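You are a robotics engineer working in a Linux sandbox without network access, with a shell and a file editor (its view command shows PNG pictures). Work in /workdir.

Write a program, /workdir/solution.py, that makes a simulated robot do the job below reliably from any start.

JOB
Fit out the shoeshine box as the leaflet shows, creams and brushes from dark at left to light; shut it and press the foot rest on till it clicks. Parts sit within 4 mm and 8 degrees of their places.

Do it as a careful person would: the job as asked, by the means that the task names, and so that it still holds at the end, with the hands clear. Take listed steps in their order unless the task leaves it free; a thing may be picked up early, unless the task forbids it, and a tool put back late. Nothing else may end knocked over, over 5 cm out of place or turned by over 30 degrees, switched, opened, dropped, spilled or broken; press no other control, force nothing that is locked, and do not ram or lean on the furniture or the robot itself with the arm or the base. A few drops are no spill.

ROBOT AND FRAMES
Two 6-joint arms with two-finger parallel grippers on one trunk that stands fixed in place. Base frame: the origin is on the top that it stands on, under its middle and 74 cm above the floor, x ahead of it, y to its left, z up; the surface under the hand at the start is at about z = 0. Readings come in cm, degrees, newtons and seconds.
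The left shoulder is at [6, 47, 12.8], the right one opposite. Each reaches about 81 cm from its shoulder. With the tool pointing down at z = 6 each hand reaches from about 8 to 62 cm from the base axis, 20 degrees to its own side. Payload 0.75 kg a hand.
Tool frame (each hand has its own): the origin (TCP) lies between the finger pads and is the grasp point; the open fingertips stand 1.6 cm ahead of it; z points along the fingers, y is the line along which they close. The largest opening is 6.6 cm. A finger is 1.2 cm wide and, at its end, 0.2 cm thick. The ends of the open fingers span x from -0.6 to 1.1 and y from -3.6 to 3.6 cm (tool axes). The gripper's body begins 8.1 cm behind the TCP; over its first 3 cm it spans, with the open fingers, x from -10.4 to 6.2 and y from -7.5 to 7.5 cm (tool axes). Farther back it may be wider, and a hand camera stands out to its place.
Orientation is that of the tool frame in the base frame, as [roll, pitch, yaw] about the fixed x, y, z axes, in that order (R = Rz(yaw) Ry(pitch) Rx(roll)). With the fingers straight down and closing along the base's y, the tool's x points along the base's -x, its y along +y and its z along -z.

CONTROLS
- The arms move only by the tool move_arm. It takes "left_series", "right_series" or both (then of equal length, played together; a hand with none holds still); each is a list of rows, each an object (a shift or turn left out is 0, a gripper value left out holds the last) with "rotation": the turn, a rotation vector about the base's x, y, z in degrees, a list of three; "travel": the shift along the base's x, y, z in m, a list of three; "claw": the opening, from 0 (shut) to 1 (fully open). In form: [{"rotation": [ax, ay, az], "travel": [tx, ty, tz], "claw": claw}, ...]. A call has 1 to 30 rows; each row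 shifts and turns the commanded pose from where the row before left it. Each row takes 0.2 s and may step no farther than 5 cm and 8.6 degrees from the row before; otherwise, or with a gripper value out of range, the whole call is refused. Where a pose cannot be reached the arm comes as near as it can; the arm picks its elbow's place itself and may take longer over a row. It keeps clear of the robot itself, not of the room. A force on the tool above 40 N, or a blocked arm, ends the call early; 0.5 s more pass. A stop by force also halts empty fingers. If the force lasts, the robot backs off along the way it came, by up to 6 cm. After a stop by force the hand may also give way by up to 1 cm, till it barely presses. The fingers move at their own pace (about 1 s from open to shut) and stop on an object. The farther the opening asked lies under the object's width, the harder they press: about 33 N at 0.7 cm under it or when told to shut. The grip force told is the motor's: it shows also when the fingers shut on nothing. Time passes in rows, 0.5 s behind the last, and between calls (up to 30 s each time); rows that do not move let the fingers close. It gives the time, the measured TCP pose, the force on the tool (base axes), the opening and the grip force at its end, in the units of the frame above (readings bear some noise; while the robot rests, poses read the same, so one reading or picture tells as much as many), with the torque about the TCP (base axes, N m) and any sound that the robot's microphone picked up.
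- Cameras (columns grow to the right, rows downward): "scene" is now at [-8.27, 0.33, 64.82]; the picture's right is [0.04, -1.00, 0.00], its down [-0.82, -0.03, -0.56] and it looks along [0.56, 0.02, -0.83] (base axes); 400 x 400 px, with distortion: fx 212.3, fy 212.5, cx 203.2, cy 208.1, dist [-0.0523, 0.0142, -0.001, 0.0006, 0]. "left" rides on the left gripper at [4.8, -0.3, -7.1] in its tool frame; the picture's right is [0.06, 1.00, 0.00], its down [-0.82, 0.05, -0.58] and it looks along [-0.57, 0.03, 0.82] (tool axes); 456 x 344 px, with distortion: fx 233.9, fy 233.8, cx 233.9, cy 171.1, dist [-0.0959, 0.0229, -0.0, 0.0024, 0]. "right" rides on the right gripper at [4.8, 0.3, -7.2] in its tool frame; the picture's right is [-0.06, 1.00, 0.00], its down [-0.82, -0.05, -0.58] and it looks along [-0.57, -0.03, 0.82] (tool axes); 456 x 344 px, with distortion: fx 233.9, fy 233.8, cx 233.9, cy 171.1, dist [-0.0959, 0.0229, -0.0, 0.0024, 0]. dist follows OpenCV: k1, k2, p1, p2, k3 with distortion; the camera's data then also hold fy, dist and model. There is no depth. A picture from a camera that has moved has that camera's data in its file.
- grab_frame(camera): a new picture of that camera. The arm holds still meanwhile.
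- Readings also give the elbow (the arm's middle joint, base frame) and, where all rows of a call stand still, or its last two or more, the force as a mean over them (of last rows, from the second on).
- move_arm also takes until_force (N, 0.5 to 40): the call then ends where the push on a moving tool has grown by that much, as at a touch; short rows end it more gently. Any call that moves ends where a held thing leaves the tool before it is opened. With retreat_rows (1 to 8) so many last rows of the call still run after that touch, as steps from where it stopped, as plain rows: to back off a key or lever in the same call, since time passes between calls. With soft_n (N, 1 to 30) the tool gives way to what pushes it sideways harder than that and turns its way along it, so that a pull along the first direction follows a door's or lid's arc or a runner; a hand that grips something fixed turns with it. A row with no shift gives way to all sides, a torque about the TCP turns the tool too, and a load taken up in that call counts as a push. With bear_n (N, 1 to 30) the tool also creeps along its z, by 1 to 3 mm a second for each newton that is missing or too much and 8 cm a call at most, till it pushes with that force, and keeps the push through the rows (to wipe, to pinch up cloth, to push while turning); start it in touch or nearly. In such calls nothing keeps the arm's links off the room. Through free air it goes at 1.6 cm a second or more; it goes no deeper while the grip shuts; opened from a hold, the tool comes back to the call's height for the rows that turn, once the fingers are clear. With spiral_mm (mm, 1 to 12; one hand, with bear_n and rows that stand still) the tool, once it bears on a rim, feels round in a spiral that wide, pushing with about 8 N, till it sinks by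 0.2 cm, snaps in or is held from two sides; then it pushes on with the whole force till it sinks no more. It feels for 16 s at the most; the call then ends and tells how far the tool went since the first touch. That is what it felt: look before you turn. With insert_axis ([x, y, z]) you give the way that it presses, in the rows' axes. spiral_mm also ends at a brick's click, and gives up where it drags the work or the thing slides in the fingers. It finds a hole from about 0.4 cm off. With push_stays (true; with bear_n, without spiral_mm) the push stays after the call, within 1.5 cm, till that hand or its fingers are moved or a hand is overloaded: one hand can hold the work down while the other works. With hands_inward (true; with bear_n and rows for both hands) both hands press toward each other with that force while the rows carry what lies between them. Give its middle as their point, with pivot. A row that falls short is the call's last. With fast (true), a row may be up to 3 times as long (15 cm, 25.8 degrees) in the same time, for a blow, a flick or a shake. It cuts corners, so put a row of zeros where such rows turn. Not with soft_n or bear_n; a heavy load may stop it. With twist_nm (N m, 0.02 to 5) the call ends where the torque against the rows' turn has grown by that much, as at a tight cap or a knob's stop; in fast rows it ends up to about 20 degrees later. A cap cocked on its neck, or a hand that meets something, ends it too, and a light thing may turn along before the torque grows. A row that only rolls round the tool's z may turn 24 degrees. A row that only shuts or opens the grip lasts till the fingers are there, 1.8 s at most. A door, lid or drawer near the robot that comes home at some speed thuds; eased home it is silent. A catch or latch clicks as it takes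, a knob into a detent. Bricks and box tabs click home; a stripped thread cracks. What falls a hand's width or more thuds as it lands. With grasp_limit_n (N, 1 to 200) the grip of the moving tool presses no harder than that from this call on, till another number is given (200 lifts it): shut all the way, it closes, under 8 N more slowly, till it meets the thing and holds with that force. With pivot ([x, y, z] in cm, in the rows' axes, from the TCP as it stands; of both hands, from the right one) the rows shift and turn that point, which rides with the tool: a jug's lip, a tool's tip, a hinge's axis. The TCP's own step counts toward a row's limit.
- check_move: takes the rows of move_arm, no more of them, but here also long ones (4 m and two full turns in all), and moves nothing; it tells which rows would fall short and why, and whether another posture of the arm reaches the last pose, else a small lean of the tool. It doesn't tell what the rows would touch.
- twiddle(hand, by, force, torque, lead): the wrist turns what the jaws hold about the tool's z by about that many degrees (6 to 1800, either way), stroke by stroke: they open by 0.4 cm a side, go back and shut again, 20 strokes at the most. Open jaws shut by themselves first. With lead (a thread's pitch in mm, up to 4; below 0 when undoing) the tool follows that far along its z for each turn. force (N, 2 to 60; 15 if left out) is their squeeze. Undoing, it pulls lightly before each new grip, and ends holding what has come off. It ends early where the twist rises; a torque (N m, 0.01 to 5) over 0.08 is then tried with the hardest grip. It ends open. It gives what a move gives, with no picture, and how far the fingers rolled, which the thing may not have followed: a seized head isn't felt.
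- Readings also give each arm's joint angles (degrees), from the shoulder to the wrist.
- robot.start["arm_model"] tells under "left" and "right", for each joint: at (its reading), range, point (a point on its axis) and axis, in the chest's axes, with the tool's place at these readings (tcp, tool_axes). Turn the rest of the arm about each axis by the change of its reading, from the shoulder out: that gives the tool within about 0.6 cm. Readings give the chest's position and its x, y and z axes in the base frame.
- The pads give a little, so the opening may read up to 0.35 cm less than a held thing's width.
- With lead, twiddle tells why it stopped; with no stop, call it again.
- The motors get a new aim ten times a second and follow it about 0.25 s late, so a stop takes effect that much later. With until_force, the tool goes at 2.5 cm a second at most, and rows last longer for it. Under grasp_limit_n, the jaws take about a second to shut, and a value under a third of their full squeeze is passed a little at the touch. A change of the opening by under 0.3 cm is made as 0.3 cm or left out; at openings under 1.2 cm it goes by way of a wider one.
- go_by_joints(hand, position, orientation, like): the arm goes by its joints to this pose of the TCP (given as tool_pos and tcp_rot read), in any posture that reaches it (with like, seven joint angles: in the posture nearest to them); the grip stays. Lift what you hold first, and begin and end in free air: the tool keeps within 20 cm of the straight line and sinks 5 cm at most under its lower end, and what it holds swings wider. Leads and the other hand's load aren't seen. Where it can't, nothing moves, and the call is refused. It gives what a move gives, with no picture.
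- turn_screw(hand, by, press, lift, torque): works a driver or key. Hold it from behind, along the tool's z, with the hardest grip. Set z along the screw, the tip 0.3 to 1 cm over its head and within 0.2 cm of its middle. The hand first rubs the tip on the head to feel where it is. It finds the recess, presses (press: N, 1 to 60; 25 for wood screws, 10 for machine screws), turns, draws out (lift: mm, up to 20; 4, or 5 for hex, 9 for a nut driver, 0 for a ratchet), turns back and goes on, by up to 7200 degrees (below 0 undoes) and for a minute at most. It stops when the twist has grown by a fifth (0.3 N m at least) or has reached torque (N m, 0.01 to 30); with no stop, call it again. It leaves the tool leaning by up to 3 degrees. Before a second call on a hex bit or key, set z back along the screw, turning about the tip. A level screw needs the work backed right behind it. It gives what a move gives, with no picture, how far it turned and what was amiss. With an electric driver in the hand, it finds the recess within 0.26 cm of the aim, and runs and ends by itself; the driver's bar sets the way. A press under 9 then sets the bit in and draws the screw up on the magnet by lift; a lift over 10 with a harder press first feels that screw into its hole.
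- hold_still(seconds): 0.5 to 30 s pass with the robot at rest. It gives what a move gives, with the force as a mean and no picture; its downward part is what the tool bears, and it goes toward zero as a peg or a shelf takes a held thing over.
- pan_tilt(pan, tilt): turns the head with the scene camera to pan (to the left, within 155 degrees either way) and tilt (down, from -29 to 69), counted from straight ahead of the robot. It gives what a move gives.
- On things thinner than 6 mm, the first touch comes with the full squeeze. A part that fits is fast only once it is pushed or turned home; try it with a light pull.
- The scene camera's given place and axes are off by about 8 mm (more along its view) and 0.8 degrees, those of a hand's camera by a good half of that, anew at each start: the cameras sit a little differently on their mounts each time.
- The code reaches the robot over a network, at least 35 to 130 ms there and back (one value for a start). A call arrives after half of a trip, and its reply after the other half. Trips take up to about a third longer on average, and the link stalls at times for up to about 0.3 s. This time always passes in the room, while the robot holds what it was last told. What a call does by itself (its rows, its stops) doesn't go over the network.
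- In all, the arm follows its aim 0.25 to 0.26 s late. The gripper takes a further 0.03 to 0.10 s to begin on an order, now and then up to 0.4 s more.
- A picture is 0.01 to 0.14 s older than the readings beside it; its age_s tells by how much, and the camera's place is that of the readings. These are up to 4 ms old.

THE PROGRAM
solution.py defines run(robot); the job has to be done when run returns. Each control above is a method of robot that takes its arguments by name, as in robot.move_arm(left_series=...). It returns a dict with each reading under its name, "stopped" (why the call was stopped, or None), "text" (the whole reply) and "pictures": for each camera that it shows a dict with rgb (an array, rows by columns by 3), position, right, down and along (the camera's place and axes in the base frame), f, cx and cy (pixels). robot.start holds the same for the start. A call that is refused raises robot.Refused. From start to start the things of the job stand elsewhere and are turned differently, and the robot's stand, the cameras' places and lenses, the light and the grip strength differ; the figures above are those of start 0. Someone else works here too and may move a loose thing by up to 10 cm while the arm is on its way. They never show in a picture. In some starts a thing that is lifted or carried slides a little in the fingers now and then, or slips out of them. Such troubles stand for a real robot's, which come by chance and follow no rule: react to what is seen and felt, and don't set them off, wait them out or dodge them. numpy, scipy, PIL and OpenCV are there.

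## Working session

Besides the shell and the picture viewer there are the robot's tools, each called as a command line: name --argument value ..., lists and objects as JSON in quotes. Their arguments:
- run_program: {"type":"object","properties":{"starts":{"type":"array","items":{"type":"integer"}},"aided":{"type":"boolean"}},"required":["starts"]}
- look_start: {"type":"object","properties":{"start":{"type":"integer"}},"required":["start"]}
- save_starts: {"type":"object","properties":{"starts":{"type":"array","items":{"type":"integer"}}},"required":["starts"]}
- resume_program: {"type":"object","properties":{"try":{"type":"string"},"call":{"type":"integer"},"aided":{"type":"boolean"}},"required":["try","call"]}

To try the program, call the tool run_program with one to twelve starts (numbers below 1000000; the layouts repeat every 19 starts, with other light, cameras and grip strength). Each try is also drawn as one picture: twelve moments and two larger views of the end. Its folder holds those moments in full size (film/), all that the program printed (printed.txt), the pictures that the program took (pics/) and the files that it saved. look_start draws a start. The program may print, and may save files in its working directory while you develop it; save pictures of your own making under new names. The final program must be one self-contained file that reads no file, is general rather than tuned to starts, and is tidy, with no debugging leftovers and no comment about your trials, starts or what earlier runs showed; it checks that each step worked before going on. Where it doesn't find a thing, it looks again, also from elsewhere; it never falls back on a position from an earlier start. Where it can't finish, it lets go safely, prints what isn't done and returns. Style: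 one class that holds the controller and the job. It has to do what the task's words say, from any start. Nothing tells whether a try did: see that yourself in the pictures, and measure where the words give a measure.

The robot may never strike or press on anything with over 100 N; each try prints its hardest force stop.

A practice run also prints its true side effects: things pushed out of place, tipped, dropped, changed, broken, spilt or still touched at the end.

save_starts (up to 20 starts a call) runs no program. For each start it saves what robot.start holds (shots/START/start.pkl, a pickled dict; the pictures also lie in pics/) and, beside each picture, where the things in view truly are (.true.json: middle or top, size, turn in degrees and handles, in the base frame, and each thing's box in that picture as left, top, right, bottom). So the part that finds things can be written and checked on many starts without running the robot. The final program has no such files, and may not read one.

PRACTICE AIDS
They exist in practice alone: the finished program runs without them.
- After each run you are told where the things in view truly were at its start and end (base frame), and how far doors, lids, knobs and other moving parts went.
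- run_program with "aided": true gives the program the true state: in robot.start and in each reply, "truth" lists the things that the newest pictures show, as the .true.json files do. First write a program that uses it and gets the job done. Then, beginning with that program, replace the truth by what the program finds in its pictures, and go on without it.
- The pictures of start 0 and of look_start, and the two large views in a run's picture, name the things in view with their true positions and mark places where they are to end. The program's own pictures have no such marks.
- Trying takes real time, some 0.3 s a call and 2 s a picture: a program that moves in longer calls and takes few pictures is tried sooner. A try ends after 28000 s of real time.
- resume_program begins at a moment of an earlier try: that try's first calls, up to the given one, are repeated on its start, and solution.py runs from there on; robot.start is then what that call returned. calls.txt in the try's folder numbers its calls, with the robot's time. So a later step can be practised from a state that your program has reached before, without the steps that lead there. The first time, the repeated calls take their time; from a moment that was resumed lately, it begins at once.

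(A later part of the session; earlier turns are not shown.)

```bash
cd /workdir && cat src/g_move* src/z_dev*
```

```text
    # ---------------------------------------------------------------- moving

    def take_in(self, arm, reply):
        """Note a move's readings; a move that ended early leaves the commanded poses in doubt."""
        stopped, short = reply["stopped"], "out of reach" in reply["text"]
        for each in self.arms:
            self.note(each, tool_reading(reply, each.name))
            each.width = reply[each.name + "_gripper_width"]
            if stopped or short and each is arm:
                each.command, each.side, each.adrift = each.reading + each.lead * (not stopped), np.zeros(6), True
        self.clicked |= "snap" in reply["text"] or "click" in reply["text"]
        for each in self.arms:
            if each.held and each.width < 0.4 * each.grip_width:
                thing, each.held = each.held, None
                self.forget(thing)
                raise RuntimeError(f"the {thing.kind} has slipped out of the fingers")
        return stopped or short

    def anchor(self, arm):
        """In free air, make the commanded pose known by giving it outright; the wrist has to stay bent down."""
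        command = np.clip(arm.reading, LOWEST, HIGHEST)
        tool = links(arm, command)[2]
        for _ in range(3):
            reply = self.robot.go_by_joints(
                hand=arm.name, position=tool[:3, 3].tolist(), like=np.insert(command, 2, 0).tolist(),
                orientation=Rotation.from_matrix(tool[:3, :3]).as_euler("xyz", degrees=True).tolist())
            arm.command, arm.adrift = command, reply[arm.name + "_joint angles"][5] < 0
            self.take_in(arm, reply)
            arm.lead, arm.side = np.clip(command - arm.reading, -1.5, 1.5), np.zeros(6)
            if not arm.adrift:
                return

    def send(self, arm, commands):
        """Play commanded joint angles as rows of shifts and turns."""
        rows, before = [], links(arm, arm.command)[2]
        for T in links(arm, np.clip(commands, LOWEST - 5, HIGHEST + 3))[2]:
            travel, rotation = T[:3, 3] - before[:3, 3], twist(T @ inv(before))[3:]
            count = int(max(norm(travel) / 4.8, norm(rotation) / 8.4)) + 1
            rows += [{"travel": (travel / count / 100).tolist(), "rotation": (rotation / count).tolist()}] * count
            before = T
        arm.command = solve(arm, before)
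        for first in range(0, len(rows), 30):
            reply = self.robot.move_arm(**{arm.name + "_series": rows[first:first + 30]})
            if self.take_in(arm, reply):
                raise RuntimeError(f"the {arm.name} arm was stopped: {reply['stopped'] or 'out of reach'}")

    def set_opening(self, arm, width):
        if width == 0 or abs(width - arm.width) > 0.2:
            self.take_in(arm, self.robot.move_arm(**{arm.name + "_series": [{"claw": min(width / WIDEST, 1.0)}]}))

    def drive(self, arm, path, pace):
        """Follow true joint angles, leading each joint by its friction and its sag."""
        tools = links(arm, path)[2]
        turns = Rotation.from_matrix(tools[1:, :3, :3] @ np.swapaxes(tools[:-1, :3, :3], 1, 2)).magnitude()
        efforts = np.maximum(norm(np.diff(tools[:, :3, 3], axis=0)), np.degrees(turns) / 1.8) / pace
        time = np.linspace(0, 1, int(efforts.sum()) + 3)[1:]
        path = resample(path, efforts, time - 0.05 * np.sin(2 * np.pi * time))
        path = path - self.offsets(arm, path)
        commands, still, far = [], arm.reading, norm(path[-1] - arm.reading) > 5
        for q in path:
            moves = np.abs(q - still) > 0.1
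            arm.side, still = np.where(moves, np.sign(q - still), arm.side), np.where(moves, q, still)
            commands.append(q + arm.lead + arm.side * PLAY)
        self.send(arm, commands + commands[-1:] * int(far))
        error = twist(inv(tools[-1]) @ arm.pose)
        if (norm(error[:3]) > 2.5 or norm(error[3:]) > 5) and not arm.adrift:
            arm.adrift = True
            raise RuntimeError(f"the {arm.name} arm is held back")
        arm.lead = np.clip(arm.lead + (1 if far else 0.7) * (path[-1] - arm.reading), -3, 3)

    def straight_path(self, arm, target):
        """The joint angles on the tool's straight way to a pose, or None."""
        rotation, travel = twist(target @ inv(arm.pose))[3:], target[:3, 3] - arm.pose[:3, 3]
        shares = np.linspace(0, 1, 12)[:, None]
        turns = Rotation.from_rotvec(shares * rotation, degrees=True).as_matrix()
        path = solve(arm, pose(turns @ arm.pose[:3, :3], arm.pose[:3, 3] + shares * travel))
        return path if in_range(path, path[0]).all() and np.abs(np.diff(path, axis=0)).max() < 20 else None

    def glide(self, arm, target, pace=1.0):
        path = self.straight_path(arm, target)
        if path is None:
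            raise RuntimeError(f"the {arm.name} arm cannot move straight there")
        self.drive(arm, path, pace)

    def settle(self, arm, target):
        """Come down onto a pose; a miss is learnt and made good by coming down the same way again."""
        self.glide(arm, target)
        for allowed in (0.13, 0.14, 0.15, 0.17, 0.19, 0.22, 0.26, 0.3):
            if norm((target - arm.pose)[:3, 3] * (1, 1, 0.35)) < allowed:
                return
            lead = arm.lead
            self.glide(arm, shifted(target, 1.2 * Z))
            arm.lead = lead
            self.glide(arm, target)

    def lift(self, arm, height):
        """Raise a hand straight up, as far as the arm can."""
        for share in (1, 0.8, 0.6, 0.4, 0.2):
            path = self.straight_path(arm, shifted(arm.pose, share * height * Z))
            if path is not None:
                return self.drive(arm, path, 1.0)

    def nudge(self, arm, step):
        """Shift the commanded pose a little; a reversal of the waist needs an extra push."""
        across = turn(2, arm.angles[0])[:, 1]
        if abs(step @ across) > 0.04:
            step = step + 0.2 * across * (np.sign(step @ across) - arm.side[0])
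        shares = np.linspace(0, 1, int(norm(step) / 0.55) + 2)[1:, None]
        commands = solve(arm, shifted(links(arm, arm.command)[2], shares * step))
        arm.side = np.clip(arm.side + (commands[-1] - arm.command) / PLAY, -1, 1)
        self.send(arm, commands)

    def wiggle(self, arm, target, twirl):
        """Move the held part a little toward a tool pose in a fading circle, which frees the joints.

        On the way it is turned to and fro about the vertical by twirl degrees."""
        foot, aim = (apply(T, arm.held.local[:3, 3])[0] for T in (arm.pose, target))
        goal = shifted(at(yaw=twist(target @ inv(arm.pose))[5]) @ shifted(arm.pose, -foot), aim)
        goal[:2, 3] = 0.7 * goal[:2, 3] + 0.3 * arm.pose[:2, 3]
        step = solve(arm, goal) - arm.angles - arm.side * PLAY
        turning = solve(arm, shifted(at(yaw=twirl) @ shifted(arm.pose, -foot), foot)) - arm.angles
        rates = (solve(arm, shifted(arm.pose, 0.1 * np.array([X, Y]))) - arm.angles).T @ (10, 10j)
        time = np.arange(1, 17)[:, None] / 16
        swing = (0.15 * (1 - time) * rates + (1.6 - 0.6 * time) * PLAY * rates / np.abs(rates)) * (time < 1)
        self.send(arm, arm.command + step * np.minimum(2.5 * time, 1) + turning * np.sin(2 * np.pi * time)
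                  + (swing * np.exp(6.4j * np.pi * time)).real)
        arm.side = np.zeros(6)

    def load(self, arm):
        """The balls of the fingers and of what they hold, in the tool frame."""
        balls = finger_balls(arm.width)[::2]
        if arm.held:
            points = outline(arm.held.body)
            balls = np.r_[balls, np.c_[apply(arm.held.local, points[:, :3]), points[:, 3]]]
        return balls

    def obstacles(self, arm, *without):
        """What an arm has to keep clear of when it travels."""
        return self.bodies(arm.held, *without) + self.arm_bodies(arm.other)

    def route_to(self, arm, goal):
        """A way to true joint angles that lifts the arm as far as it needs, or None."""
        lifts = np.outer((0, 5, 11, 19, 32), np.eye(6)[1])
        routes = [(arm.angles, arm.angles - a, goal - b, goal) for a in lifts for b in lifts]
        away = np.r_[PARKED[:3], (arm.angles + goal)[3:] / 2]
        detours = [(arm.angles, arm.angles - a, away, goal - b, goal) for a in lifts[::2] for b in lifts[::2]]
        for choices in (routes, detours):
            if (route := best_route(arm, np.array(choices), self.load(arm), self.obstacles(arm))) is not None:
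                return route
        return None

    def travel(self, arm, goal):
        route = self.route_to(arm, goal)
        if route is None:
            self.draw_back(arm)
            route = self.route_to(arm, goal)
        if route is None:
            raise RuntimeError(f"no free way for the {arm.name} arm")
        lengths = norm(np.diff(route, axis=0) * LEVERS)
        self.drive(arm, resample(route, lengths, np.linspace(0, 1, 120)), 3.0)

    def park(self, arm):
        goal = PARKED + np.clip(arm.angles, -60, 60) * (0, 0, 0, 0.5, 0, 1)
        if norm((goal - arm.angles)[:3]) > 8:
            self.travel(arm, goal)
        if arm.adrift:
            self.anchor(arm)

    def raise_arms(self):
        for arm in self.arms:
            for goal in (np.r_[arm.angles[0], PARKED[1:3], arm.angles[3:]], PARKED):
                self.drive(arm, np.linspace(arm.angles, goal, 20), 3.0)

    def draw_back(self, arm):
        """Get a hand out of close quarters by the straight ways that leave it most room."""
        for _ in range(3):
            obstacles, load, best = self.obstacles(arm), self.load(arm), (0.0, None)
            balls = np.r_[load, PALM_BALLS]
            now = clearance(obstacles, arm.pose, balls, 4)
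            for way in unit(np.array([Z, -arm.pose[:3, 2], Z - arm.pose[:3, 2], Z - X, Z + Y, Z - Y])):
                path = self.straight_path(arm, shifted(arm.pose, 5 * way))
                if now < 2.5 and path is not None:
                    upper, fore, tool = links(arm, path)
                    room = np.minimum(clearance(obstacles, tool, balls, 4), arm_clearance(obstacles, upper, fore) + 1)
                    gain = room[-1] - room[0] + 0.3 * way[2] - 5 * max(min(room[0], 0.5) - room.min() - 0.1, 0)
                    best = max(best, (gain, path), key=lambda option: option[0])
            if best[1] is None:
                return
            self.drive(arm, best[1], 1.0)

    def opening_for(self, tool, width, obstacles):
        """The widest useful opening around a part that leaves the fingers some room."""
        spares = np.array([2.0, 1.5, 1.1, 0.8, 0.5])
        openings = np.clip(width + spares, 1.25, WIDEST)
        room = clearance(obstacles[2:], tool, finger_balls(openings), 2)
        return openings[np.argmax(np.minimum(spares / 2, room) + 0.01 * spares)]


# DEV HOOKS
import pickle, time, traceback, os, builtins
np.set_printoptions(precision=2, suppress=True, linewidth=200)
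J=ShoeshineJob
LOG=[]; MOVES=[]
OUT=open('dev.txt','w',buffering=1)
def P(*a): builtins.print(*a,file=OUT)
def print(*a):
    P('##',*a); builtins.print(*a)
    if 'Setback' in a[0] or 'Stopped' in a[0]: P('   at',' < '.join(f.name for f in traceback.extract_tb(a[1].__traceback__)[::-1] if f.name not in('new','f')))
class Spy:
    def __init__(s,r): s.r=r; s.start=pickle.load(open('/workdir/shots/0/start.pkl','rb')) if CKPT else r.start; s.Refused=r.Refused; s.n=0; s.last={}; s.pic=None; s.clock=0; s.dropped=set(); s.fuse=None; s.rng=np.random.default_rng(int(abs(np.sum(s.start['pictures']['scene']['position']))*1e4))
    def __getattr__(s,k):
        def f(**kw):
            job=s.job; hand=k=='move_arm' and next(iter(kw))[:-7]; arm=hand and job.arms[HANDS.index(hand)]; forced=False
            if arm and arm.held and job.now in DROPS and job.now not in s.dropped and 'travel' in kw[hand+'_series'][0]:
                rows=[dict(x) for x in kw[hand+'_series']]; s.fuse=s.fuse if s.fuse is not None else int(s.rng.integers(3,19))
                if s.fuse<len(rows):
                    rows=rows[:s.fuse+3]; rows[s.fuse]['claw']=min((arm.width+.9)/WIDEST,1); s.r.move_arm(**{hand+'_series':rows}); s.n+=1
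                    kw={hand+'_series':[{'claw':0}]}; s.dropped.add(job.now); s.fuse=None; forced=True
                else: s.fuse-=len(rows)
            s.n+=1; r=getattr(s.r,k)(**kw)
            if forced: r['stopped']='forced drop'
            s.clock=r.get('clock',s.clock)
            if k=='grab_frame': s.pic=r
            else:
                s.last=r
                extra=[l for l in r['text'].split('\n') if not l.startswith(('clock','left_','right_','chest','head')) and 'joints allow' not in l and 'stops so far' not in l and 'hardest press' not in l]
                if r['stopped'] or extra: P('  !!',s.n,k,r['stopped'],' | '.join(extra)[:300],[r[h+'_wrist_force'] for h in HANDS])
            return r
        return f
def wrap(name,after=None,before=None):
    old=getattr(J,name)
    def new(self,*a,**k):
        if before: before(self,*a,**k)
        r=old(self,*a,**k)
        if after: after(self,r,*a,**k)
        return r
    setattr(J,name,new)
def bname(t): return next((k for k,v in {**SHAPES,**{'+'+k:v for k,v in STANDS.items()}}.items() if v is t.body),'*'+t.kind)
def unname(n): return STANDS[n[1:]] if n[0]=='+' else shape(SHAPES[n[1:]].solids+STANDS[n[1:]].solids) if n[0]=='*' else SHAPES[n]
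def rel(s,t):
    T=s.place_of(t)
    try: S=s.seat_of(s.now)
    except RuntimeError: return twist(T)
    return twist(inv(S)@T) if norm(S[:3,3]-T[:3,3])<12 else twist(T)
def after_look(self,cam,eye,last=None,keen=False):
    r=self.robot.pic
    LOG.append(dict(n=self.robot.n,eye=eye.name,C=self.place_of(eye),pic={k:v for k,v in r['pictures'][eye.name].items() if k!='rgb'},truth=r.get('truth'),last=last and last.kind,step=self.now,
        things=[(t.kind,bname(t),self.place_of(t),t.quality) for t in self.things],
        arms=[(a.angles,a.width,a.pose,a.fore_pose,a.upper_pose,a.errors,a.reading) for a in self.arms]))
    b=[t.quality for t in self.things if t.kind=='box']; d=lambda q: q if q is None else '%.2f'%q
    P('  look',self.robot.n,eye.name,'box',b and d(b[0]),'|',last and 'q '+str(d(last.quality)),last and rel(self,last),'bad:',[t.kind for t in self.things[1:] if t.quality==0 and t.kind not in('stand','leaflet')])
def desc(T): return 'p%s z%s cam%s'%(T[:3,3].round(1),T[:3,2].round(2),T[:3,0].round(1))
def save(self):
    r=self.robot; self.robot=None; tr=self.troubles; self.troubles=None; N=[t for t in self.nodes if hasattr(t,'body')]; B=[t.body for t in N]; names=[bname(t) for t in N]
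    L=[a.lens.image for a in self.arms]
    for a in self.arms: a.lens.image=None
    for t,n in zip(N,names): t.body=n
    pickle.dump(self.__dict__,open('ckpt%d.pkl'%r.n,'wb'))
    for t,b in zip(N,B): t.body=b
    for a,l in zip(self.arms,L): a.lens.image=l
    self.robot=r; self.troubles=tr
def before_step(self,step):
    self.now=step; P('STEP',step,STEPS[step][0],'call',self.robot.n,'clock',self.robot.clock,'cpu',round(time.process_time())); save(self)
    if step>LAST: raise KeyboardInterrupt
J.now=0
wrap('look',after_look); wrap('do_step',before=before_step)
wrap('recover',before=lambda s: (P('RECOVER',s.robot.n),s.surveyed and save(s)))
wrap('adopt',lambda s,r,e,t,f: P(' adopt',s.robot.n,e.name,t.kind,twist(s.place_of(t)).round(1),'q%.2f g%.1f sh%.2f sc%.0f'%(f.quality,f.seen.gain,f.seen.share,f.score) if hasattr(f,'quality') else 'together sc%.0f c%s tilt %.0f TRUE %s'%(f.score,apply(f.place,t.body.centre)[0].round(1),angle_between(f.place[:3,2],Z),[(x['centre'],x['tilt']) for x in s.robot.pic.get('truth') or [] if x['name'].split()[-1]==t.kind.split()[-1] and norm(x['centre']-apply(f.place,t.body.centre)[0])<5])))
wrap('spot_again',lambda s,r,*a: r is not None and P('  hint',r.round(1)))
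_work=J.work
def work(s):
    while True:
        _work(s)
        if not DROPS or len(s.done)==len(STEPS): return
        step=min(set(range(len(STEPS)))-s.done); P('SKIP',step,STEPS[step][0],s.missing()); s.withdraw_hands(); s.setbacks=0; s.inspections=[]
        if any(a.held for a in s.arms) or set(s.missing())&set(LARGE[:3]): return
        for k in s.missing():
            WANTED[k]=sum(t.kind==k for t in s.things); s.done.update(sorted(i for i,x in enumerate(STEPS) if x[0]==k and i not in s.done)[WANTED[k]-sum(x[0]==k and i in s.done for i,x in enumerate(STEPS)):])
        s.done.add(step)
        if step==9: s.done.add(10)
J.work=work
if DROPS: SETBACKS=4
wrap('forget',before=lambda s,t: P(' forget',s.robot.n,t.kind,twist(s.place_of(t)).round(1)))
wrap('survey',lambda s,r: [P(' found',t.kind,twist(s.place_of(t))[[0,1,5]].round(1),'votes %.0f'%t.votes) for t in s.things if t.kind in WANTED])
wrap('take_hold',before=lambda s,r: P(' plan',r.arm.name,'%.2f'%r.cost,desc(s.place_of(r.thing)@r.tool),solve(r.arm,s.place_of(r.thing)@r.tool).round()))
wrap('attach',lambda s,r,p,h: P(' holds',s.robot.n,p.arm.name,'width',p.arm.width,'miss',twist(h@p.grip)))
wrap('line_up',before=lambda s,th,st,rel: P(' put',th.parent.name,twist(rel),desc(s.seat_of(st)@rel@inv(th.local)),solve(th.parent,s.seat_of(st)@rel@inv(th.local)).round()))
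wrap('plan_handover',lambda s,r,th,st: P(' way %.2f'%r.cost,*((desc(inv(th.local)),'->',desc(r.grip),'at',twist(r.part).round()) if r.cost<1e9 else ())))
def after_move(tag):
    def f(s,r,arm,*a,**k):
        if arm.held and norm(s.seat_of(s.now)[:3,3]-s.place_of(arm.held)[:3,3])<12:
            P('   ',tag,s.robot.n,rel(s,arm.held),'F',s.robot.last[arm.name+'_wrist_force'],arm.width)
        elif tag=='nudge' and arm.width<.1: P('    press',s.robot.n,arm.pose[:3,3],'F',s.robot.last[arm.name+'_wrist_force'])
    return f
wrap('feel_in',lambda s,r,*a: P('  felt',r,'h %.2f'%s.heights(*a[:2]).max(),'box',twist(s.place_of(s.thing('box')))[[0,1,5]]))
wrap('sits_well',lambda s,r,t: P('  sits',r,'%.2f'%s.misplacement(t),rel(s,t)))
for _t in('wiggle','nudge','glide'): wrap(_t,after_move(_t))
wrap('drive',lambda s,r,a,path,pace: MOVES.append((s.robot.n,a.name,a.command.copy(),a.reading.copy(),a.side.copy(),a.held and a.held.kind,pace,a.lead.copy(),path[-1]-a.angles)))
wrap('set_opening',lambda s,r,a,w: w==0 and P('  shut',s.robot.n,a.name,a.width))
wrap('anchor',lambda s,r,a: P(' anchor',s.robot.n,a.name,a.command-a.reading,a.lead,s.robot.last[a.name+'_joint angles']))
wrap('wide_fit',lambda s,r,cam,eye,t,*a: r and t.kind in WANTED and P('  wide',s.robot.n,eye.name,t.kind,'q%.2f leap %.1f'%(r.quality,r.leap),twist(inv(inv(s.place_of(eye))@s.place_of(t))@r.pose)))
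def run(robot):
    job=J(Spy(robot)); job.robot.job=job
    try:
        if CKPT:
            r=job.robot; d=job.__dict__; job.__dict__={**d,**pickle.load(open(CKPT,'rb'))}; job.troubles=d['troubles']; job.moved=job.moved if isinstance(job.moved,set) else set(); job.robot=r; r.n=int(CKPT.split('ckpt')[-1][:-4]); J.raise_arms=lambda s: None
            for t in job.nodes:
                if hasattr(t,'body'): t.body=unname(t.body)
            if not RECOVER:
                old=J.recover; J.recover=lambda s: setattr(J,'recover',old)
        if EXP: exec(open(EXP).read(),{**globals(),'job':job,'s':job}); raise KeyboardInterrupt
        if SKIP: wrap('survey',lambda s,r: (s.done.update(SKIP),s.inspections.pop(0)))
        job.run()
    except KeyboardInterrupt: pass
    except Exception: traceback.print_exc(file=OUT); builtins.print(traceback.format_exc()[-300:])
    P('END',job.robot.n,job.robot.clock,round(time.process_time()))
    pickle.dump(LOG,open('log.pkl','wb')); pickle.dump(MOVES,open('moves.pkl','wb')); OUT.close()
```

```bash
cd /workdir && sed -n 1,290p src/h_skill*
```

```text
    # -------------------------------------------------------------- planning

    def seat_of(self, step):
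        _, support, place = STEPS[step]
        return self.place_of(self.thing(support)) @ place

    def rise_for(self, step):
        """How high over its seat a part is clear of the box."""
        kind, _, place = STEPS[step]
        return 9.6 - place[2, 3] if place[2, 3] < 1 else HANDLING[kind].gate + 2.2

    def lift_for(self, thing, T):
        """How far a part is lifted straight up from a pose: out of its stand, or out of the box."""
        box = self.thing("box")
        inside = (np.abs(apply(inv(self.place_of(box)) @ T, thing.body.centre)[0]) < box.body.half)[:2].all()
        return max(3.2, 10.5 - apply(T, thing.body.corners)[:, 2].min()) if inside else 3.2

    def whim(self, shape_of):
        """Random extra costs, so that a step that went wrong is tried in another way."""
        return self.random.uniform(0, 0.4 * self.setbacks, np.shape(shape_of))

    def placing(self, arm, thing, step, grips, widths):
        return placing_cost(arm, thing.kind, self.seat_of(step), self.rise_for(step), grips, widths,
                            self.bodies(thing))

    def way_costs(self, thing, step, starts):
        """For each arm and grasp: the cost of starting with it and getting the part to its seat."""
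        table, copies = grasps(thing.kind), len(HANDLING[thing.kind].turns)
        latest = [self.placing(arm, thing, step, table.poses, table.widths)[0] + table.costs for arm in self.arms]
        totals = starts + np.tile(latest, copies)
        for passes in range(1, 4):
            if totals.min() < starts.min() + passes * HANDOVER_COST + 0.5:
                break
            latest = [relay_cost(thing.kind, costs) for costs in latest[::-1]]
            totals = np.minimum(totals, starts + np.tile(latest, copies))
        return totals + self.whim(totals)

    def plan_pick(self, thing, step, T):
        """The arm and the grasp with which a part gets from a pose to a step's seat, if any, most easily."""
        table, lift = all_grasps(thing.kind), self.lift_for(thing, T)
        costs, tools = zip(*(picking_cost(arm, T @ table.poses, table.widths, self.bodies(thing), lift)
                             for arm in self.arms))
        costs = np.array(costs)
        totals = costs + table.costs + self.whim(costs) if step is None else self.way_costs(thing, step, costs)
        side, k = np.unravel_index(totals.argmin(), totals.shape)
        return SimpleNamespace(cost=totals.min(), thing=thing, arm=self.arms[side], grip=table.poses[k],
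                               width=table.widths[k], tool=inv(T) @ tools[side][k], lift=lift)

    def plan_handover(self, thing, step):
        """Where the other hand takes over the held part, and with which grasp."""
        table, giver, grip = all_grasps(thing.kind), thing.parent, inv(thing.local)
        sharing = sharing_cost(grip, giver.width, table.poses, table.widths)
        costs = self.way_costs(thing, step, np.array([sharing + (np.inf if arm is giver else 0)
                                                      for arm in self.arms])).min(0)
        places = apply(self.place_of(self.thing("box")), np.array(spots((-6, 1), (-8, 0, 8), (17, 22))))
        best = SimpleNamespace(cost=np.inf)
        for k in varied(table.poses, costs, 20):
            if costs[k] + 0.7 < best.cost:
                extra, part = meeting(thing.body, giver, grip, giver.other, table.poses[k], places, self.bodies(thing))
                if costs[k] + extra < best.cost:
                    best = SimpleNamespace(cost=costs[k] + extra, part=part, thing=thing, arm=giver.other,
                                           grip=table.poses[k], tool=table.poses[k], width=table.widths[k])
        return best

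    # ---------------------------------------------------------------- skills

    def take_hold(self, plan):
        """Bring the fingers around a part, shut them, and make sure that they hold it."""
        arm, thing = plan.arm, plan.thing

        def aim(back):
            return backed(self.place_of(thing) @ plan.tool, back)

        self.set_opening(arm, self.opening_for(aim(0), plan.width, self.obstacles(arm, thing)))
        self.travel(arm, solve(arm, aim(STANDOFF)))
        if not self.is_arm(thing.parent):
            self.look(self.head)
        for back in (STANDOFF / 2, 0):
            self.loosen(thing, lying(thing.body, self.place_of(thing), (0.1, 0.1, 0.03, 0.3, 0.3, 0.8)))
            self.look(arm.eye, thing)
            self.check_scene()
            self.glide(arm, aim(back))
        flat = np.ptp(apply(self.place_of(thing), thing.body.corners)[:, 2]) < 1 and thing.parent is None
        for allowed in (1.8, 1.0, 0.7):
            error = (apply(aim(0), PINCH) - apply(arm.pose, PINCH))[0]
            if norm(error) > allowed:
                self.glide(arm, backed(arm.pose, STANDOFF / 2))
                raise RuntimeError(f"the fingers do not get around the {thing.kind}")
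            if norm(error) > 0.15:
                self.nudge(arm, 0.8 * error)
        if flat:
            self.nudge(arm, -0.6 * Z)
        held = inv(arm.pose) @ self.place_of(thing)
        self.set_opening(arm, 0)
        if not max(plan.width - 0.5, 0.12) < arm.width < plan.width + 0.4:
            self.set_opening(arm, min(plan.width + 1, WIDEST))
            raise RuntimeError(f"the fingers missed the {thing.kind}")
        return held

    def attach(self, plan, held):
        """The pads have centred the part and turned it square to them."""
        arm, thing = plan.arm, plan.thing
        middle, closing = apply(held @ plan.grip, PINCH)[0], (held @ plan.grip)[:3, 1]
        square = motion(np.r_[0, 0, 0, np.degrees(np.cross(closing, Y))])
        thing.local = shifted(square @ shifted(held, -middle), middle * (1, 0, 1))
        self.reset(thing, arm, thing.local, in_hand(thing, 0.12, 2, 0.7))
        arm.held, arm.grip_width, self.clicked = thing, arm.width, False

    def handiest(self, kind, step=None):
        """The cheapest plan for any of the loose parts of a kind."""
        loose = [thing for thing in self.things if thing.kind == kind and thing.step is None]
        return min((self.plan_pick(thing, step, self.place_of(thing)) for thing in loose), key=lambda plan: plan.cost)

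    def fetch(self, step):
        """Take a part for a step; if it lies awkwardly, it is first set down elsewhere."""
        kind = STEPS[step][0]
        plan = self.handiest(kind, step)
        if plan.cost >= HANDLING[kind].awkward:
            self.set_down(self.pick_up(self.handiest(kind), step).parent, step)
            self.recover()
            plan = self.handiest(kind, step)
        return self.pick_up(plan, step)

    def pick_up(self, plan, step):
        self.reached_for = plan.thing
        if np.isinf(plan.cost):
            raise RuntimeError(f"no way to get the {plan.thing.kind} to its place")
        self.park(plan.arm.other)
        self.attach(plan, self.take_hold(plan))
        self.reached_for = None
        self.lift(plan.arm, plan.lift)
        self.look(plan.arm.eye, plan.thing)
        if plan.thing.quality == 0:
            self.lift(plan.arm, 5)
            self.watch(plan.thing, step, [self.place_of(plan.thing)])
        return plan.thing

    def carry(self, arm, target):
        """Bring the held part to a pose; it may slide in the fingers on the way."""
        self.travel(arm, solve(arm, target @ inv(arm.held.local)))
        self.loosen(arm.held, in_hand(arm.held, 0.2, 2.5, 0.15))

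    def hand_over(self, thing, step):
        """Pass a part to the other hand, unless it is seen to have slid in the fingers."""
        giver, planned, plan = thing.parent, thing.local, self.plan_handover(thing, step)
        if np.isinf(plan.cost):
            self.set_down(giver, step)
            raise RuntimeError(f"no way to hand over the {thing.kind}")
        self.park(plan.arm)
        self.carry(giver, plan.part)
        self.look(giver.eye, thing)
        if self.setbacks or not thing.quality:
            self.watch(thing, step, [plan.part])
        if has_slid(thing, planned):
            return
        self.attach(plan, self.take_hold(plan))
        giver.held = None
        self.set_opening(giver, max(giver.width + 1.3, 1.5))
        self.glide(giver, backed(giver.pose, STANDOFF))
        self.look(giver.eye, thing)
        self.park(giver)

    def set_down(self, arm, step=None):
        """Put the held part on a free patch of the board, from where it can be taken to its seat."""
        thing, count, board = arm.held, 10000, self.place_of(self.thing("board"))
        places = apply(board, self.random.uniform((-11, -37, 0.2), (11, 37, 1.5), (count, 3))) + BOARD_TOP * Z
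        parts = pose(turn(2, self.random.uniform(0, 360, count))) @ self.random.choice(rests_of(thing.kind), count)
        parts = shifted(parts, places)
        tools, obstacles = parts @ inv(thing.local), self.bodies(thing) + [(BESIDE_BOARD, board)]
        overhang = (np.abs(apply(inv(board) @ parts, thing.body.corners)) - SHAPES["board"].half)[..., :2].max((1, 2))
        costs = (strain(clearance(obstacles[2:], parts, outline(thing.body, 40), 4), 0.7, 4)
                 + reach_cost(arm, [tools, shifted(tools, 6 * Z)], arm.width + 1, obstacles, (0.1, 0.8))
                 + 3 * places[:, 2] - parts[:, 2, 2] + 0.4 * np.maximum(overhang, 0))
        choices = varied(tools, costs, 10, 9)
        if not len(choices):
            raise RuntimeError(f"no room to set down the {thing.kind}")
        if step is not None:
            costs[choices] += [2 * min(self.plan_pick(thing, step, T).cost, 20) for T in parts[choices]]
        best = choices[costs[choices].argmin()]
        self.park(arm.other)
        self.carry(arm, shifted(parts[best], 6 * Z))
        self.glide(arm, tools[best])
        arm.held = None
        self.forget(thing)
        self.set_opening(arm, min(arm.width + 1.3, WIDEST))
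        self.lift(arm, 6)

    def watch_posts(self, arm, thing, parts):
        """Poses for the free hand, the best first, from which its camera tells most about a held part."""
        hands = [(body, T @ inv(thing.local)) for T in parts
                 for body in (fingers_shape(round(arm.other.width + 1, 1)), link_shape(PALM))]
        obstacles = (self.obstacles(arm) + hands + [(thing.body, T) for T in parts]
                     + [(BESIDE_BOARD, self.place_of(self.thing("board")))])
        tools = viewpoints(arm.eye.local, apply(parts[0], thing.body.centre * 0.5)[0],
                           norm(thing.body.half) * 0.6 + np.array([13, 17, 22]), (25, 40, 55, 68))
        cost = reach_cost(arm, [tools.reshape(-1, 4, 4)], WIDEST, obstacles, (2.5, 4.5)).reshape(tools.shape[:2])
        cost += 0.002 * norm(solve(arm, tools) - arm.angles) + self.whim(cost)
        tools, cost = tools[np.arange(len(cost)), cost.argmin(1)], cost.min(1)
        scene, choices = self.bodies(thing) + hands[:2], varied(tools, cost, 30, 5)
        slopes = np.vstack([adjoint(at(*-corner))[:3] for corner in foot_corners(thing.body)])
        known = np.linalg.inv(in_hand(thing, 0.3, 3, 1.5))
        totals = np.full(len(cost), np.inf)
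        for k in choices:
            W = inv(tools[k] @ arm.eye.local)
            others = [(body, W @ T) for body, T in scene] + [(fingers_shape(WIDEST), inv(arm.eye.local))]
            edges = trace(arm.lens, thing.body, W @ parts[0], others)
            doubt = np.linalg.inv(known + (edges.jacobian.T * np.minimum(edges.length * 0.02, 0.2)) @ edges.jacobian)
            totals[k] = cost[k] + 15 * np.sqrt(np.trace(slopes @ doubt @ slopes.T) / 4)
        return tools[varied(tools, totals, 4, 12)]

    def watch(self, thing, step, parts):
        """Look at a held part from the side; the free hand stays where it can follow it to some poses."""
        arm = thing.parent
        self.set_opening(arm.other, WIDEST)
        for tool in self.watch_posts(arm.other, thing, parts):
            if self.route_to(arm.other, solve(arm.other, tool)) is not None:
                self.travel(arm.other, solve(arm.other, tool))
                self.look_with_both(arm, thing)
                if thing.quality:
                    return
        self.set_down(arm, step)
        raise RuntimeError(f"the {thing.kind} is not to be made out in the fingers")

    def look_with_both(self, arm, thing):
        """Look from the side and from the hand that has the part; the view from the side counts."""
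        self.look(arm.other.eye, thing, keen=True)
        quality = thing.quality
        self.look(arm.eye, thing)
        thing.quality = thing.quality if quality is None else quality

    def jostle(self, thing):
        """A held part has touched its seat: it may have turned in the fingers, bent the arm and shoved the box."""
        self.loosen(thing, in_hand(thing, 0.05, 2))
        self.loosen(thing.parent, np.diag(0.3 * DRIFT))
        self.loosen(self.thing("box"), spread((0.15, 0.15, 0, 0, 0, 0.6)))

    def heights(self, thing, step):
        """How high over its seat the corners of a part's foot are."""
        return apply(inv(self.seat_of(step)) @ self.place_of(thing), foot_corners(thing.body))[:, 2]

    def aim(self, thing, step, release, height):
        """The tool pose that holds a part at a height over its seat."""
        return self.seat_of(step) @ shifted(release, (height - release[2, 3]) * Z) @ inv(thing.local)

    def release_for(self, thing, step):
        """The pose, on its seat, in which the hand can let go of a part as it holds it, or None."""
        arm = thing.parent
        cost, release = self.placing(arm, thing, step, inv(thing.local)[None], np.array([arm.width + 0.1]))
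        return release[0] if np.isfinite(cost[0]) else None

    def deliver(self, thing, step):
        """Get a held part onto its seat, by way of the other hand if need be."""
        put_in = self.work_in if HANDLING[thing.kind].gate else self.lower
        for _ in range(7):
            release = self.release_for(thing, step)
            if release is None:
                self.hand_over(thing, step)
            elif self.line_up(thing, step, release) and put_in(thing, step, release):
                return self.let_go(thing, step, release)
        self.set_down(thing.parent, step)
        raise RuntimeError(f"no good hold on the {thing.kind}")

    def still_fits(self, thing, step, release, planned):
        """Whether the hand can go on with a part that may have slid in the fingers."""
        if not has_slid(thing, planned):
            return True
        arm = thing.parent
        stations = [self.aim(thing, step, release, height)[None] for height in (release[2, 3], self.rise_for(step))]
        return np.isfinite(reach_cost(arm, stations, arm.width + 0.3, self.bodies(thing), (-0.05, 0.6))[0])

    def line_up(self, thing, step, release):
        """Bring a part over its seat under both cameras; False if it has slid too far in the fingers."""
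        arm, rules, rise, drop = thing.parent, HANDLING[thing.kind], self.rise_for(step), release[2, 3]
        inward = np.sign(inv(STEPS[step][2])[1, 3]) * Y
        entry = min((shifted(release @ at(yaw=askew), shift * inward) for shift, askew in rules.entries),
                    key=lambda T: posture_cost(solve(arm, self.aim(thing, step, T, rise))))
        planned = thing.local
        self.park(arm.other)
        self.carry(arm, self.aim(thing, step, entry, rise) @ thing.local)
        self.watch(thing, step, [self.seat_of(step) @ shifted(release, (height - drop) * Z)
                                 for height in (max(rules.gate, drop) + 1, drop, rise)])
        self.check_scene()
        if not self.still_fits(thing, step, release, planned):
            return False
        if norm(twist(inv(self.place_of(thing)) @ self.seat_of(step) @ entry) / (0.4, 0.4, np.inf, 2, 2, 5)) > 1:
            self.glide(arm, self.aim(thing, step, entry, rise - 0.5))
        if np.any(rules.entries):
            self.glide(arm, self.aim(thing, step, entry, rules.gate + 1.4))
        return True
```

```bash
cd /workdir && sed -n 291,560p src/h_skill*
```

```text
    def lower(self, thing, step, release):
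        """Lower a part that has room around its seat; False if it has slid too far in the fingers."""
        arm, drop, planned = thing.parent, release[2, 3], thing.local
        for height in (4, 1.3):
            self.glide(arm, self.aim(thing, step, release, drop + height))
            self.look_with_both(arm, thing)
            if not self.still_fits(thing, step, release, planned):
                return self.withdraw(thing, step)
        self.settle(arm, self.aim(thing, step, release, drop + 0.1))
        return True

    def withdraw(self, thing, step):
        """Lift a held part clear of its seat again."""
        self.lift(thing.parent, max(self.rise_for(step) - self.heights(thing, step).min(), 1))
        self.loosen(thing, self.stray(thing))
        self.look_with_both(thing.parent, thing)
        return False

    def work_in(self, thing, step, release):
        """Get a part into its groove or hole, or False if it slides; further tries aim a little to the side."""
        planned = thing.local
        for attempt in range(4):
            aside = turn(2, self.random.uniform(0, 360)) @ X * 0.06 * attempt
            if self.feel_in(thing, step, shifted(release, aside)):
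                return True
            if self.tilt(thing, step, release) > 8 or not self.still_fits(thing, step, release, planned):
                return self.withdraw(thing, step)
        self.withdraw(thing, step)
        raise RuntimeError(f"the {thing.kind} does not go in")

    def tilt(self, thing, step, release):
        return angle_between(self.place_of(thing)[:3, 2], (self.seat_of(step) @ release)[:3, 2])

    def feel_in(self, thing, step, release):
        """Wiggle a part down under a light push; tells whether it went in."""
        arm, gate, drop = thing.parent, HANDLING[thing.kind].gate, release[2, 3]
        self.glide(arm, self.aim(thing, step, release, gate + 1.5))
        self.look_with_both(arm, thing)
        if self.tilt(thing, step, release) > 8:
            return False
        self.glide(arm, self.aim(thing, step, release, gate + 1.0))
        self.nudge(arm, (self.aim(thing, step, release, gate + 0.6) - arm.pose)[:3, 3] * 0.7)
        push, stalls, inside, heights = 0.0, 0, False, self.heights(thing, step)
        while stalls < (2 if inside else 5) and not (inside and heights.mean() < drop + 0.35):
            depth = min(PUSH, max(heights.mean() - drop, 0) + (0.2 if inside else 0.8))
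            twirl = min(stalls, 2) * (-1) ** stalls * np.degrees(0.06 / max(*thing.body.half[:2], 2))
            self.wiggle(arm, self.aim(thing, step, release, heights.mean() - depth + push), twirl)
            progress = heights.mean() - self.heights(thing, step).mean()
            push, stalls = max(depth - progress, 0), stalls + (progress < 0.3)
            if not inside and (self.heights(thing, step).max() < gate + 0.35 or progress < 0.3):
                self.jostle(thing)
                self.look_with_both(arm, thing)
                if self.tilt(thing, step, release) > 8 or not thing.quality and stalls > 2:
                    return False
            heights = self.heights(thing, step)
            wedged = stalls > 1 and heights.max() < gate - 0.35 and heights.min() < gate - 1.2
            inside |= bool(thing.quality) and (heights.max() < max(gate - 0.65, 0.25) or wedged)
        if push > heights.mean() - drop + 0.3:
            self.nudge(arm, (push - heights.mean() + drop) * Z)
        self.jostle(thing)
        return inside

    def unsettle(self, thing):
        """A part that has been let go may have shifted; only one in a groove or hole may stick."""
        sticks = bool(HANDLING[thing.kind].gate)
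        self.loosen(thing, spread((0.15, 0.15, 0.4, 1.5, 1.5, 1.5) if sticks else (0.2, 0.2, 0.03, 0.3, 0.3, 2)))

    def let_go(self, thing, step, release):
        """Open the fingers and lift them clear; the part is expected to sink onto its seat."""
        arm, (_, support, place) = thing.parent, STEPS[step]
        clear = self.aim(thing, step, release, self.rise_for(step))
        local = inv(self.seat_of(step)) @ self.place_of(thing)
        slack = at(*local[:2, 3], 0, np.degrees(np.arctan2(local[1, 0], local[0, 0])))
        seated = place if HANDLING[thing.kind].gate else place @ slack
        opening = self.opening_for(arm.pose, arm.width + 0.1, self.bodies(thing))
        arm.held, thing.step = None, step
        self.reset(thing, self.thing(support), seated, np.zeros((6, 6)))
        self.unsettle(thing)
        self.set_opening(arm, opening)
        self.lift(arm, (clear - arm.pose)[2, 3])
        self.look_with_both(arm, thing)

    def point_at(self, thing, spot, depth):
        """Bring shut fingertips just over a spot of a thing; gives the arm, which has room to push this deep."""
        leans = turn(2, np.arange(0, 360, 20))[:, None] @ turn(1, 180 - np.arange(0, 50, 7))
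        leans = (leans.reshape(-1, 1, 3, 3) @ turn(2, np.arange(0, 360, 30))).reshape(-1, 3, 3)
        tools = pose(leans, apply(self.place_of(thing), spot)[0]) @ at(*-TIP)
        costs = np.array([reach_cost(arm, [shifted(tools, h * Z) for h in (0.8, 4)], 1, self.bodies(thing), (0.1, 1))
                          + posture_cost(solve(arm, shifted(tools, -depth * Z))) for arm in self.arms])
        costs += 0.05 * angle_between(leans[:, :, 2], -Z) + self.whim(costs)
        if np.isinf(costs.min()):
            raise RuntimeError(f"no way to press on the {thing.kind}")
        side, k = np.unravel_index(costs.argmin(), costs.shape)
        arm, tool = self.arms[side], inv(self.place_of(thing)) @ tools[k]
        self.draw_back(arm)
        self.park(arm.other)
        self.set_opening(arm, 2)
        self.travel(arm, solve(arm, shifted(self.place_of(thing) @ tool, 4 * Z)))
        self.look(arm.eye, thing)
        self.set_opening(arm, 0)
        for height in (1.5, 0.5):
            self.glide(arm, shifted(self.place_of(thing) @ tool, height * Z))
        return arm

    def press(self, thing, spot, depth):
        """Push straight down on a spot of a thing, till it clicks or by some depth."""
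        arm, pushed = self.point_at(thing, spot, depth), -0.5
        while pushed < depth and not self.clicked:
            self.nudge(arm, -0.5 * Z)
            pushed += 0.5
        self.nudge(arm, (pushed + 4) * Z)
        self.loosen(thing, spread((0.05, 0.05, 0.4, 1.5, 1.5, 0.5)))
        self.loosen(self.thing("box"), spread((0.15, 0.15, 0, 0, 0, 0.6)))

    # --------------------------------------------------------------- the job

    def offset(self, thing, step):
        """The shift of a part's middle from its place on a seat, and its turn."""
        turns = HANDLING[thing.kind].turns
        T = inv(self.seat_of(step)) @ self.place_of(thing) @ turns
        T = T[np.argmax(T[:, 0, 0])]
        T = T @ flip_toward(thing.body, T, at())
        return apply(T, thing.body.centre)[0] - thing.body.centre, twist(T)[3:] * (1, 1, len(turns) == 1)

    def misplacement(self, thing):
        """How far a part is off its seat, as a share of what is allowed."""
        shift, turned = self.offset(thing, thing.step)
        return max(norm(shift * (1, 1, 0.8)) / (0.45 if HANDLING[thing.kind].gate else 0.3), norm(turned) / 7)

    def part_at(self, step):
        """The part that has been put on a step's seat or has fallen onto it, if any."""
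        kind, support, _ = STEPS[step]
        for thing in [thing for thing in self.things if thing.kind == kind and thing.parent is None]:
            shift, turned = self.offset(thing, step)
            if norm(shift[:2]) < 0.8 and shift[2] < max(HANDLING[kind].gate - 0.3, 0.3) and norm(turned) < 12:
                base, thing.step = self.thing(support), step
                self.reset(thing, base, inv(self.place_of(base)) @ thing.local, 0.1 * self.stray(thing))
        return next((thing for thing in self.things if thing.step == step), None)

    def sits_well(self, thing):
        """Whether a part is seen on its seat; if not at once, it is looked at from elsewhere."""
        sights = 0
        for attempt in range(3):
            sights += bool(thing.quality)
            if thing.quality and self.misplacement(thing) < 1:
                return True
            if attempt < 2:
                self.unsettle(thing)
                self.go_and_see(self.seat_of(thing.step)[:3, 3] + thing.body.centre, thing)
        if not sights:
            self.forget(thing)
            raise RuntimeError(f"the {thing.kind} is not on its seat")
        return self.misplacement(thing) < 1

    def see_home(self, thing):
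        """Check a part that has been let go; press it down if it sticks, or if it has to click."""
        well = self.sits_well(thing)
        heights = self.heights(thing, thing.step)
        if thing.kind == "foot rest" and heights.max() < 0.9:
            if not self.clicked:
                self.press(thing, np.array([0, 0, 2.1]), 5.5)
            if not self.clicked:
                raise RuntimeError("the foot rest has not clicked")
            well = True
        elif not well and heights.mean() > 0.3 and heights.max() < HANDLING[thing.kind].gate - 0.1:
            end = foot_corners(thing.body)[heights.argmax()] * (0, 0.5 * ("divider" in thing.kind), 0)
            self.press(thing, end + 2 * thing.body.centre * Z, heights.max() + 1.5)
            thing.quality = None
            well = self.sits_well(thing)
        off = self.misplacement(thing)
        if well or self.setbacks >= 2 * off:
            return
        if off > 3 or np.isfinite(self.plan_pick(thing, thing.step, self.place_of(thing)).cost):
            thing.step = None
            raise RuntimeError(f"the {thing.kind} does not sit right")

    def inspect(self, steps):
        """Look the parts of some steps over once more; a step whose part has shifted is taken up again."""
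        parts, box = [thing for thing in self.things if thing.step in steps], self.place_of(self.thing("box"))
        for thing in parts:
            self.unsettle(thing)
        for side in (-7, 7):
            self.go_and_see(apply(box, np.array([0, side, 4]))[0])
        self.done -= {thing.step for thing in parts if self.misplacement(thing) > 1.2}

    def do_step(self, step):
        thing = self.part_at(step)
        if thing is None:
            held = [arm.held for arm in self.arms if arm.held]
            thing = held[0] if held else self.fetch(step)
            self.deliver(thing, step)
        self.see_home(thing)
        self.done.add(step)
        if self.inspections and self.done >= set(self.inspections[0]):
            self.inspect(self.inspections.pop(0))

    def recover(self):
        """Get the hands clear and find out where things are."""
        if len(self.things) == 1:
            self.raise_arms()
        for arm in sorted(self.arms, key=lambda each: each.held is not None):
            self.draw_back(arm)
        for arm in sorted(self.arms, key=lambda each: each.held is not None):
            self.park(arm)
        if not self.surveyed:
            return self.survey()
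        for thing in self.things[1:]:
            if thing.step is None:
                self.loosen(thing, 0.1 * self.stray(thing))
        if self.reached_for:
            self.forget(self.reached_for)
            self.reached_for = None
        self.look(self.head)
        self.take_stock()

    def work(self):
        in_order = False
        while len(self.done) < len(STEPS):
            try:
                if not in_order or self.in_doubt():
                    self.recover()
                in_order = False
                self.do_step(min(set(range(len(STEPS))) - self.done))
                in_order, self.setbacks = True, 0
            except self.troubles as trouble:
                print("Setback:", trouble)
                in_order, self.setbacks = False, self.setbacks + 1
                if self.setbacks > SETBACKS:
                    return

    def withdraw_hands(self):
        """Set down whatever is still held, and bring both hands clear."""
        for _ in range(3):
            try:
                for arm in self.arms:
                    self.draw_back(arm)
                for arm in self.arms:
                    if arm.held:
                        self.set_down(arm)
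                        self.draw_back(arm)
                for arm in self.arms:
                    self.park(arm)
                return
            except self.troubles as trouble:
                print("Setback:", trouble)

    def report(self):
        offsets = {thing.step: self.offset(thing, thing.step) for thing in self.things
                   if thing.step in self.done and not thing.parent.lost and self.misplacement(thing) < 1.3}
        for step, (kind, _, _) in enumerate(STEPS):
            if step not in offsets:
                print(f"Not done: the {kind} is not in its place.")
        if len(offsets) == len(STEPS):
            shifts, turns = np.array([offsets[step] for step in range(len(STEPS))]).swapaxes(0, 1)
            measures = {"mm aside": 10 * norm(shifts[:, :2]), "mm high": 10 * shifts[:, 2], "degrees": norm(turns)}
            print("Done. The worst offsets seen: " + ", ".join(
                f"{values.max():.1f} {name} ({STEPS[values.argmax()][0]})" for name, values in measures.items()))

    def run(self):
        self.work()
        self.withdraw_hands()
        self.report()


def run(robot):
    ShoeshineJob(robot).run()
```

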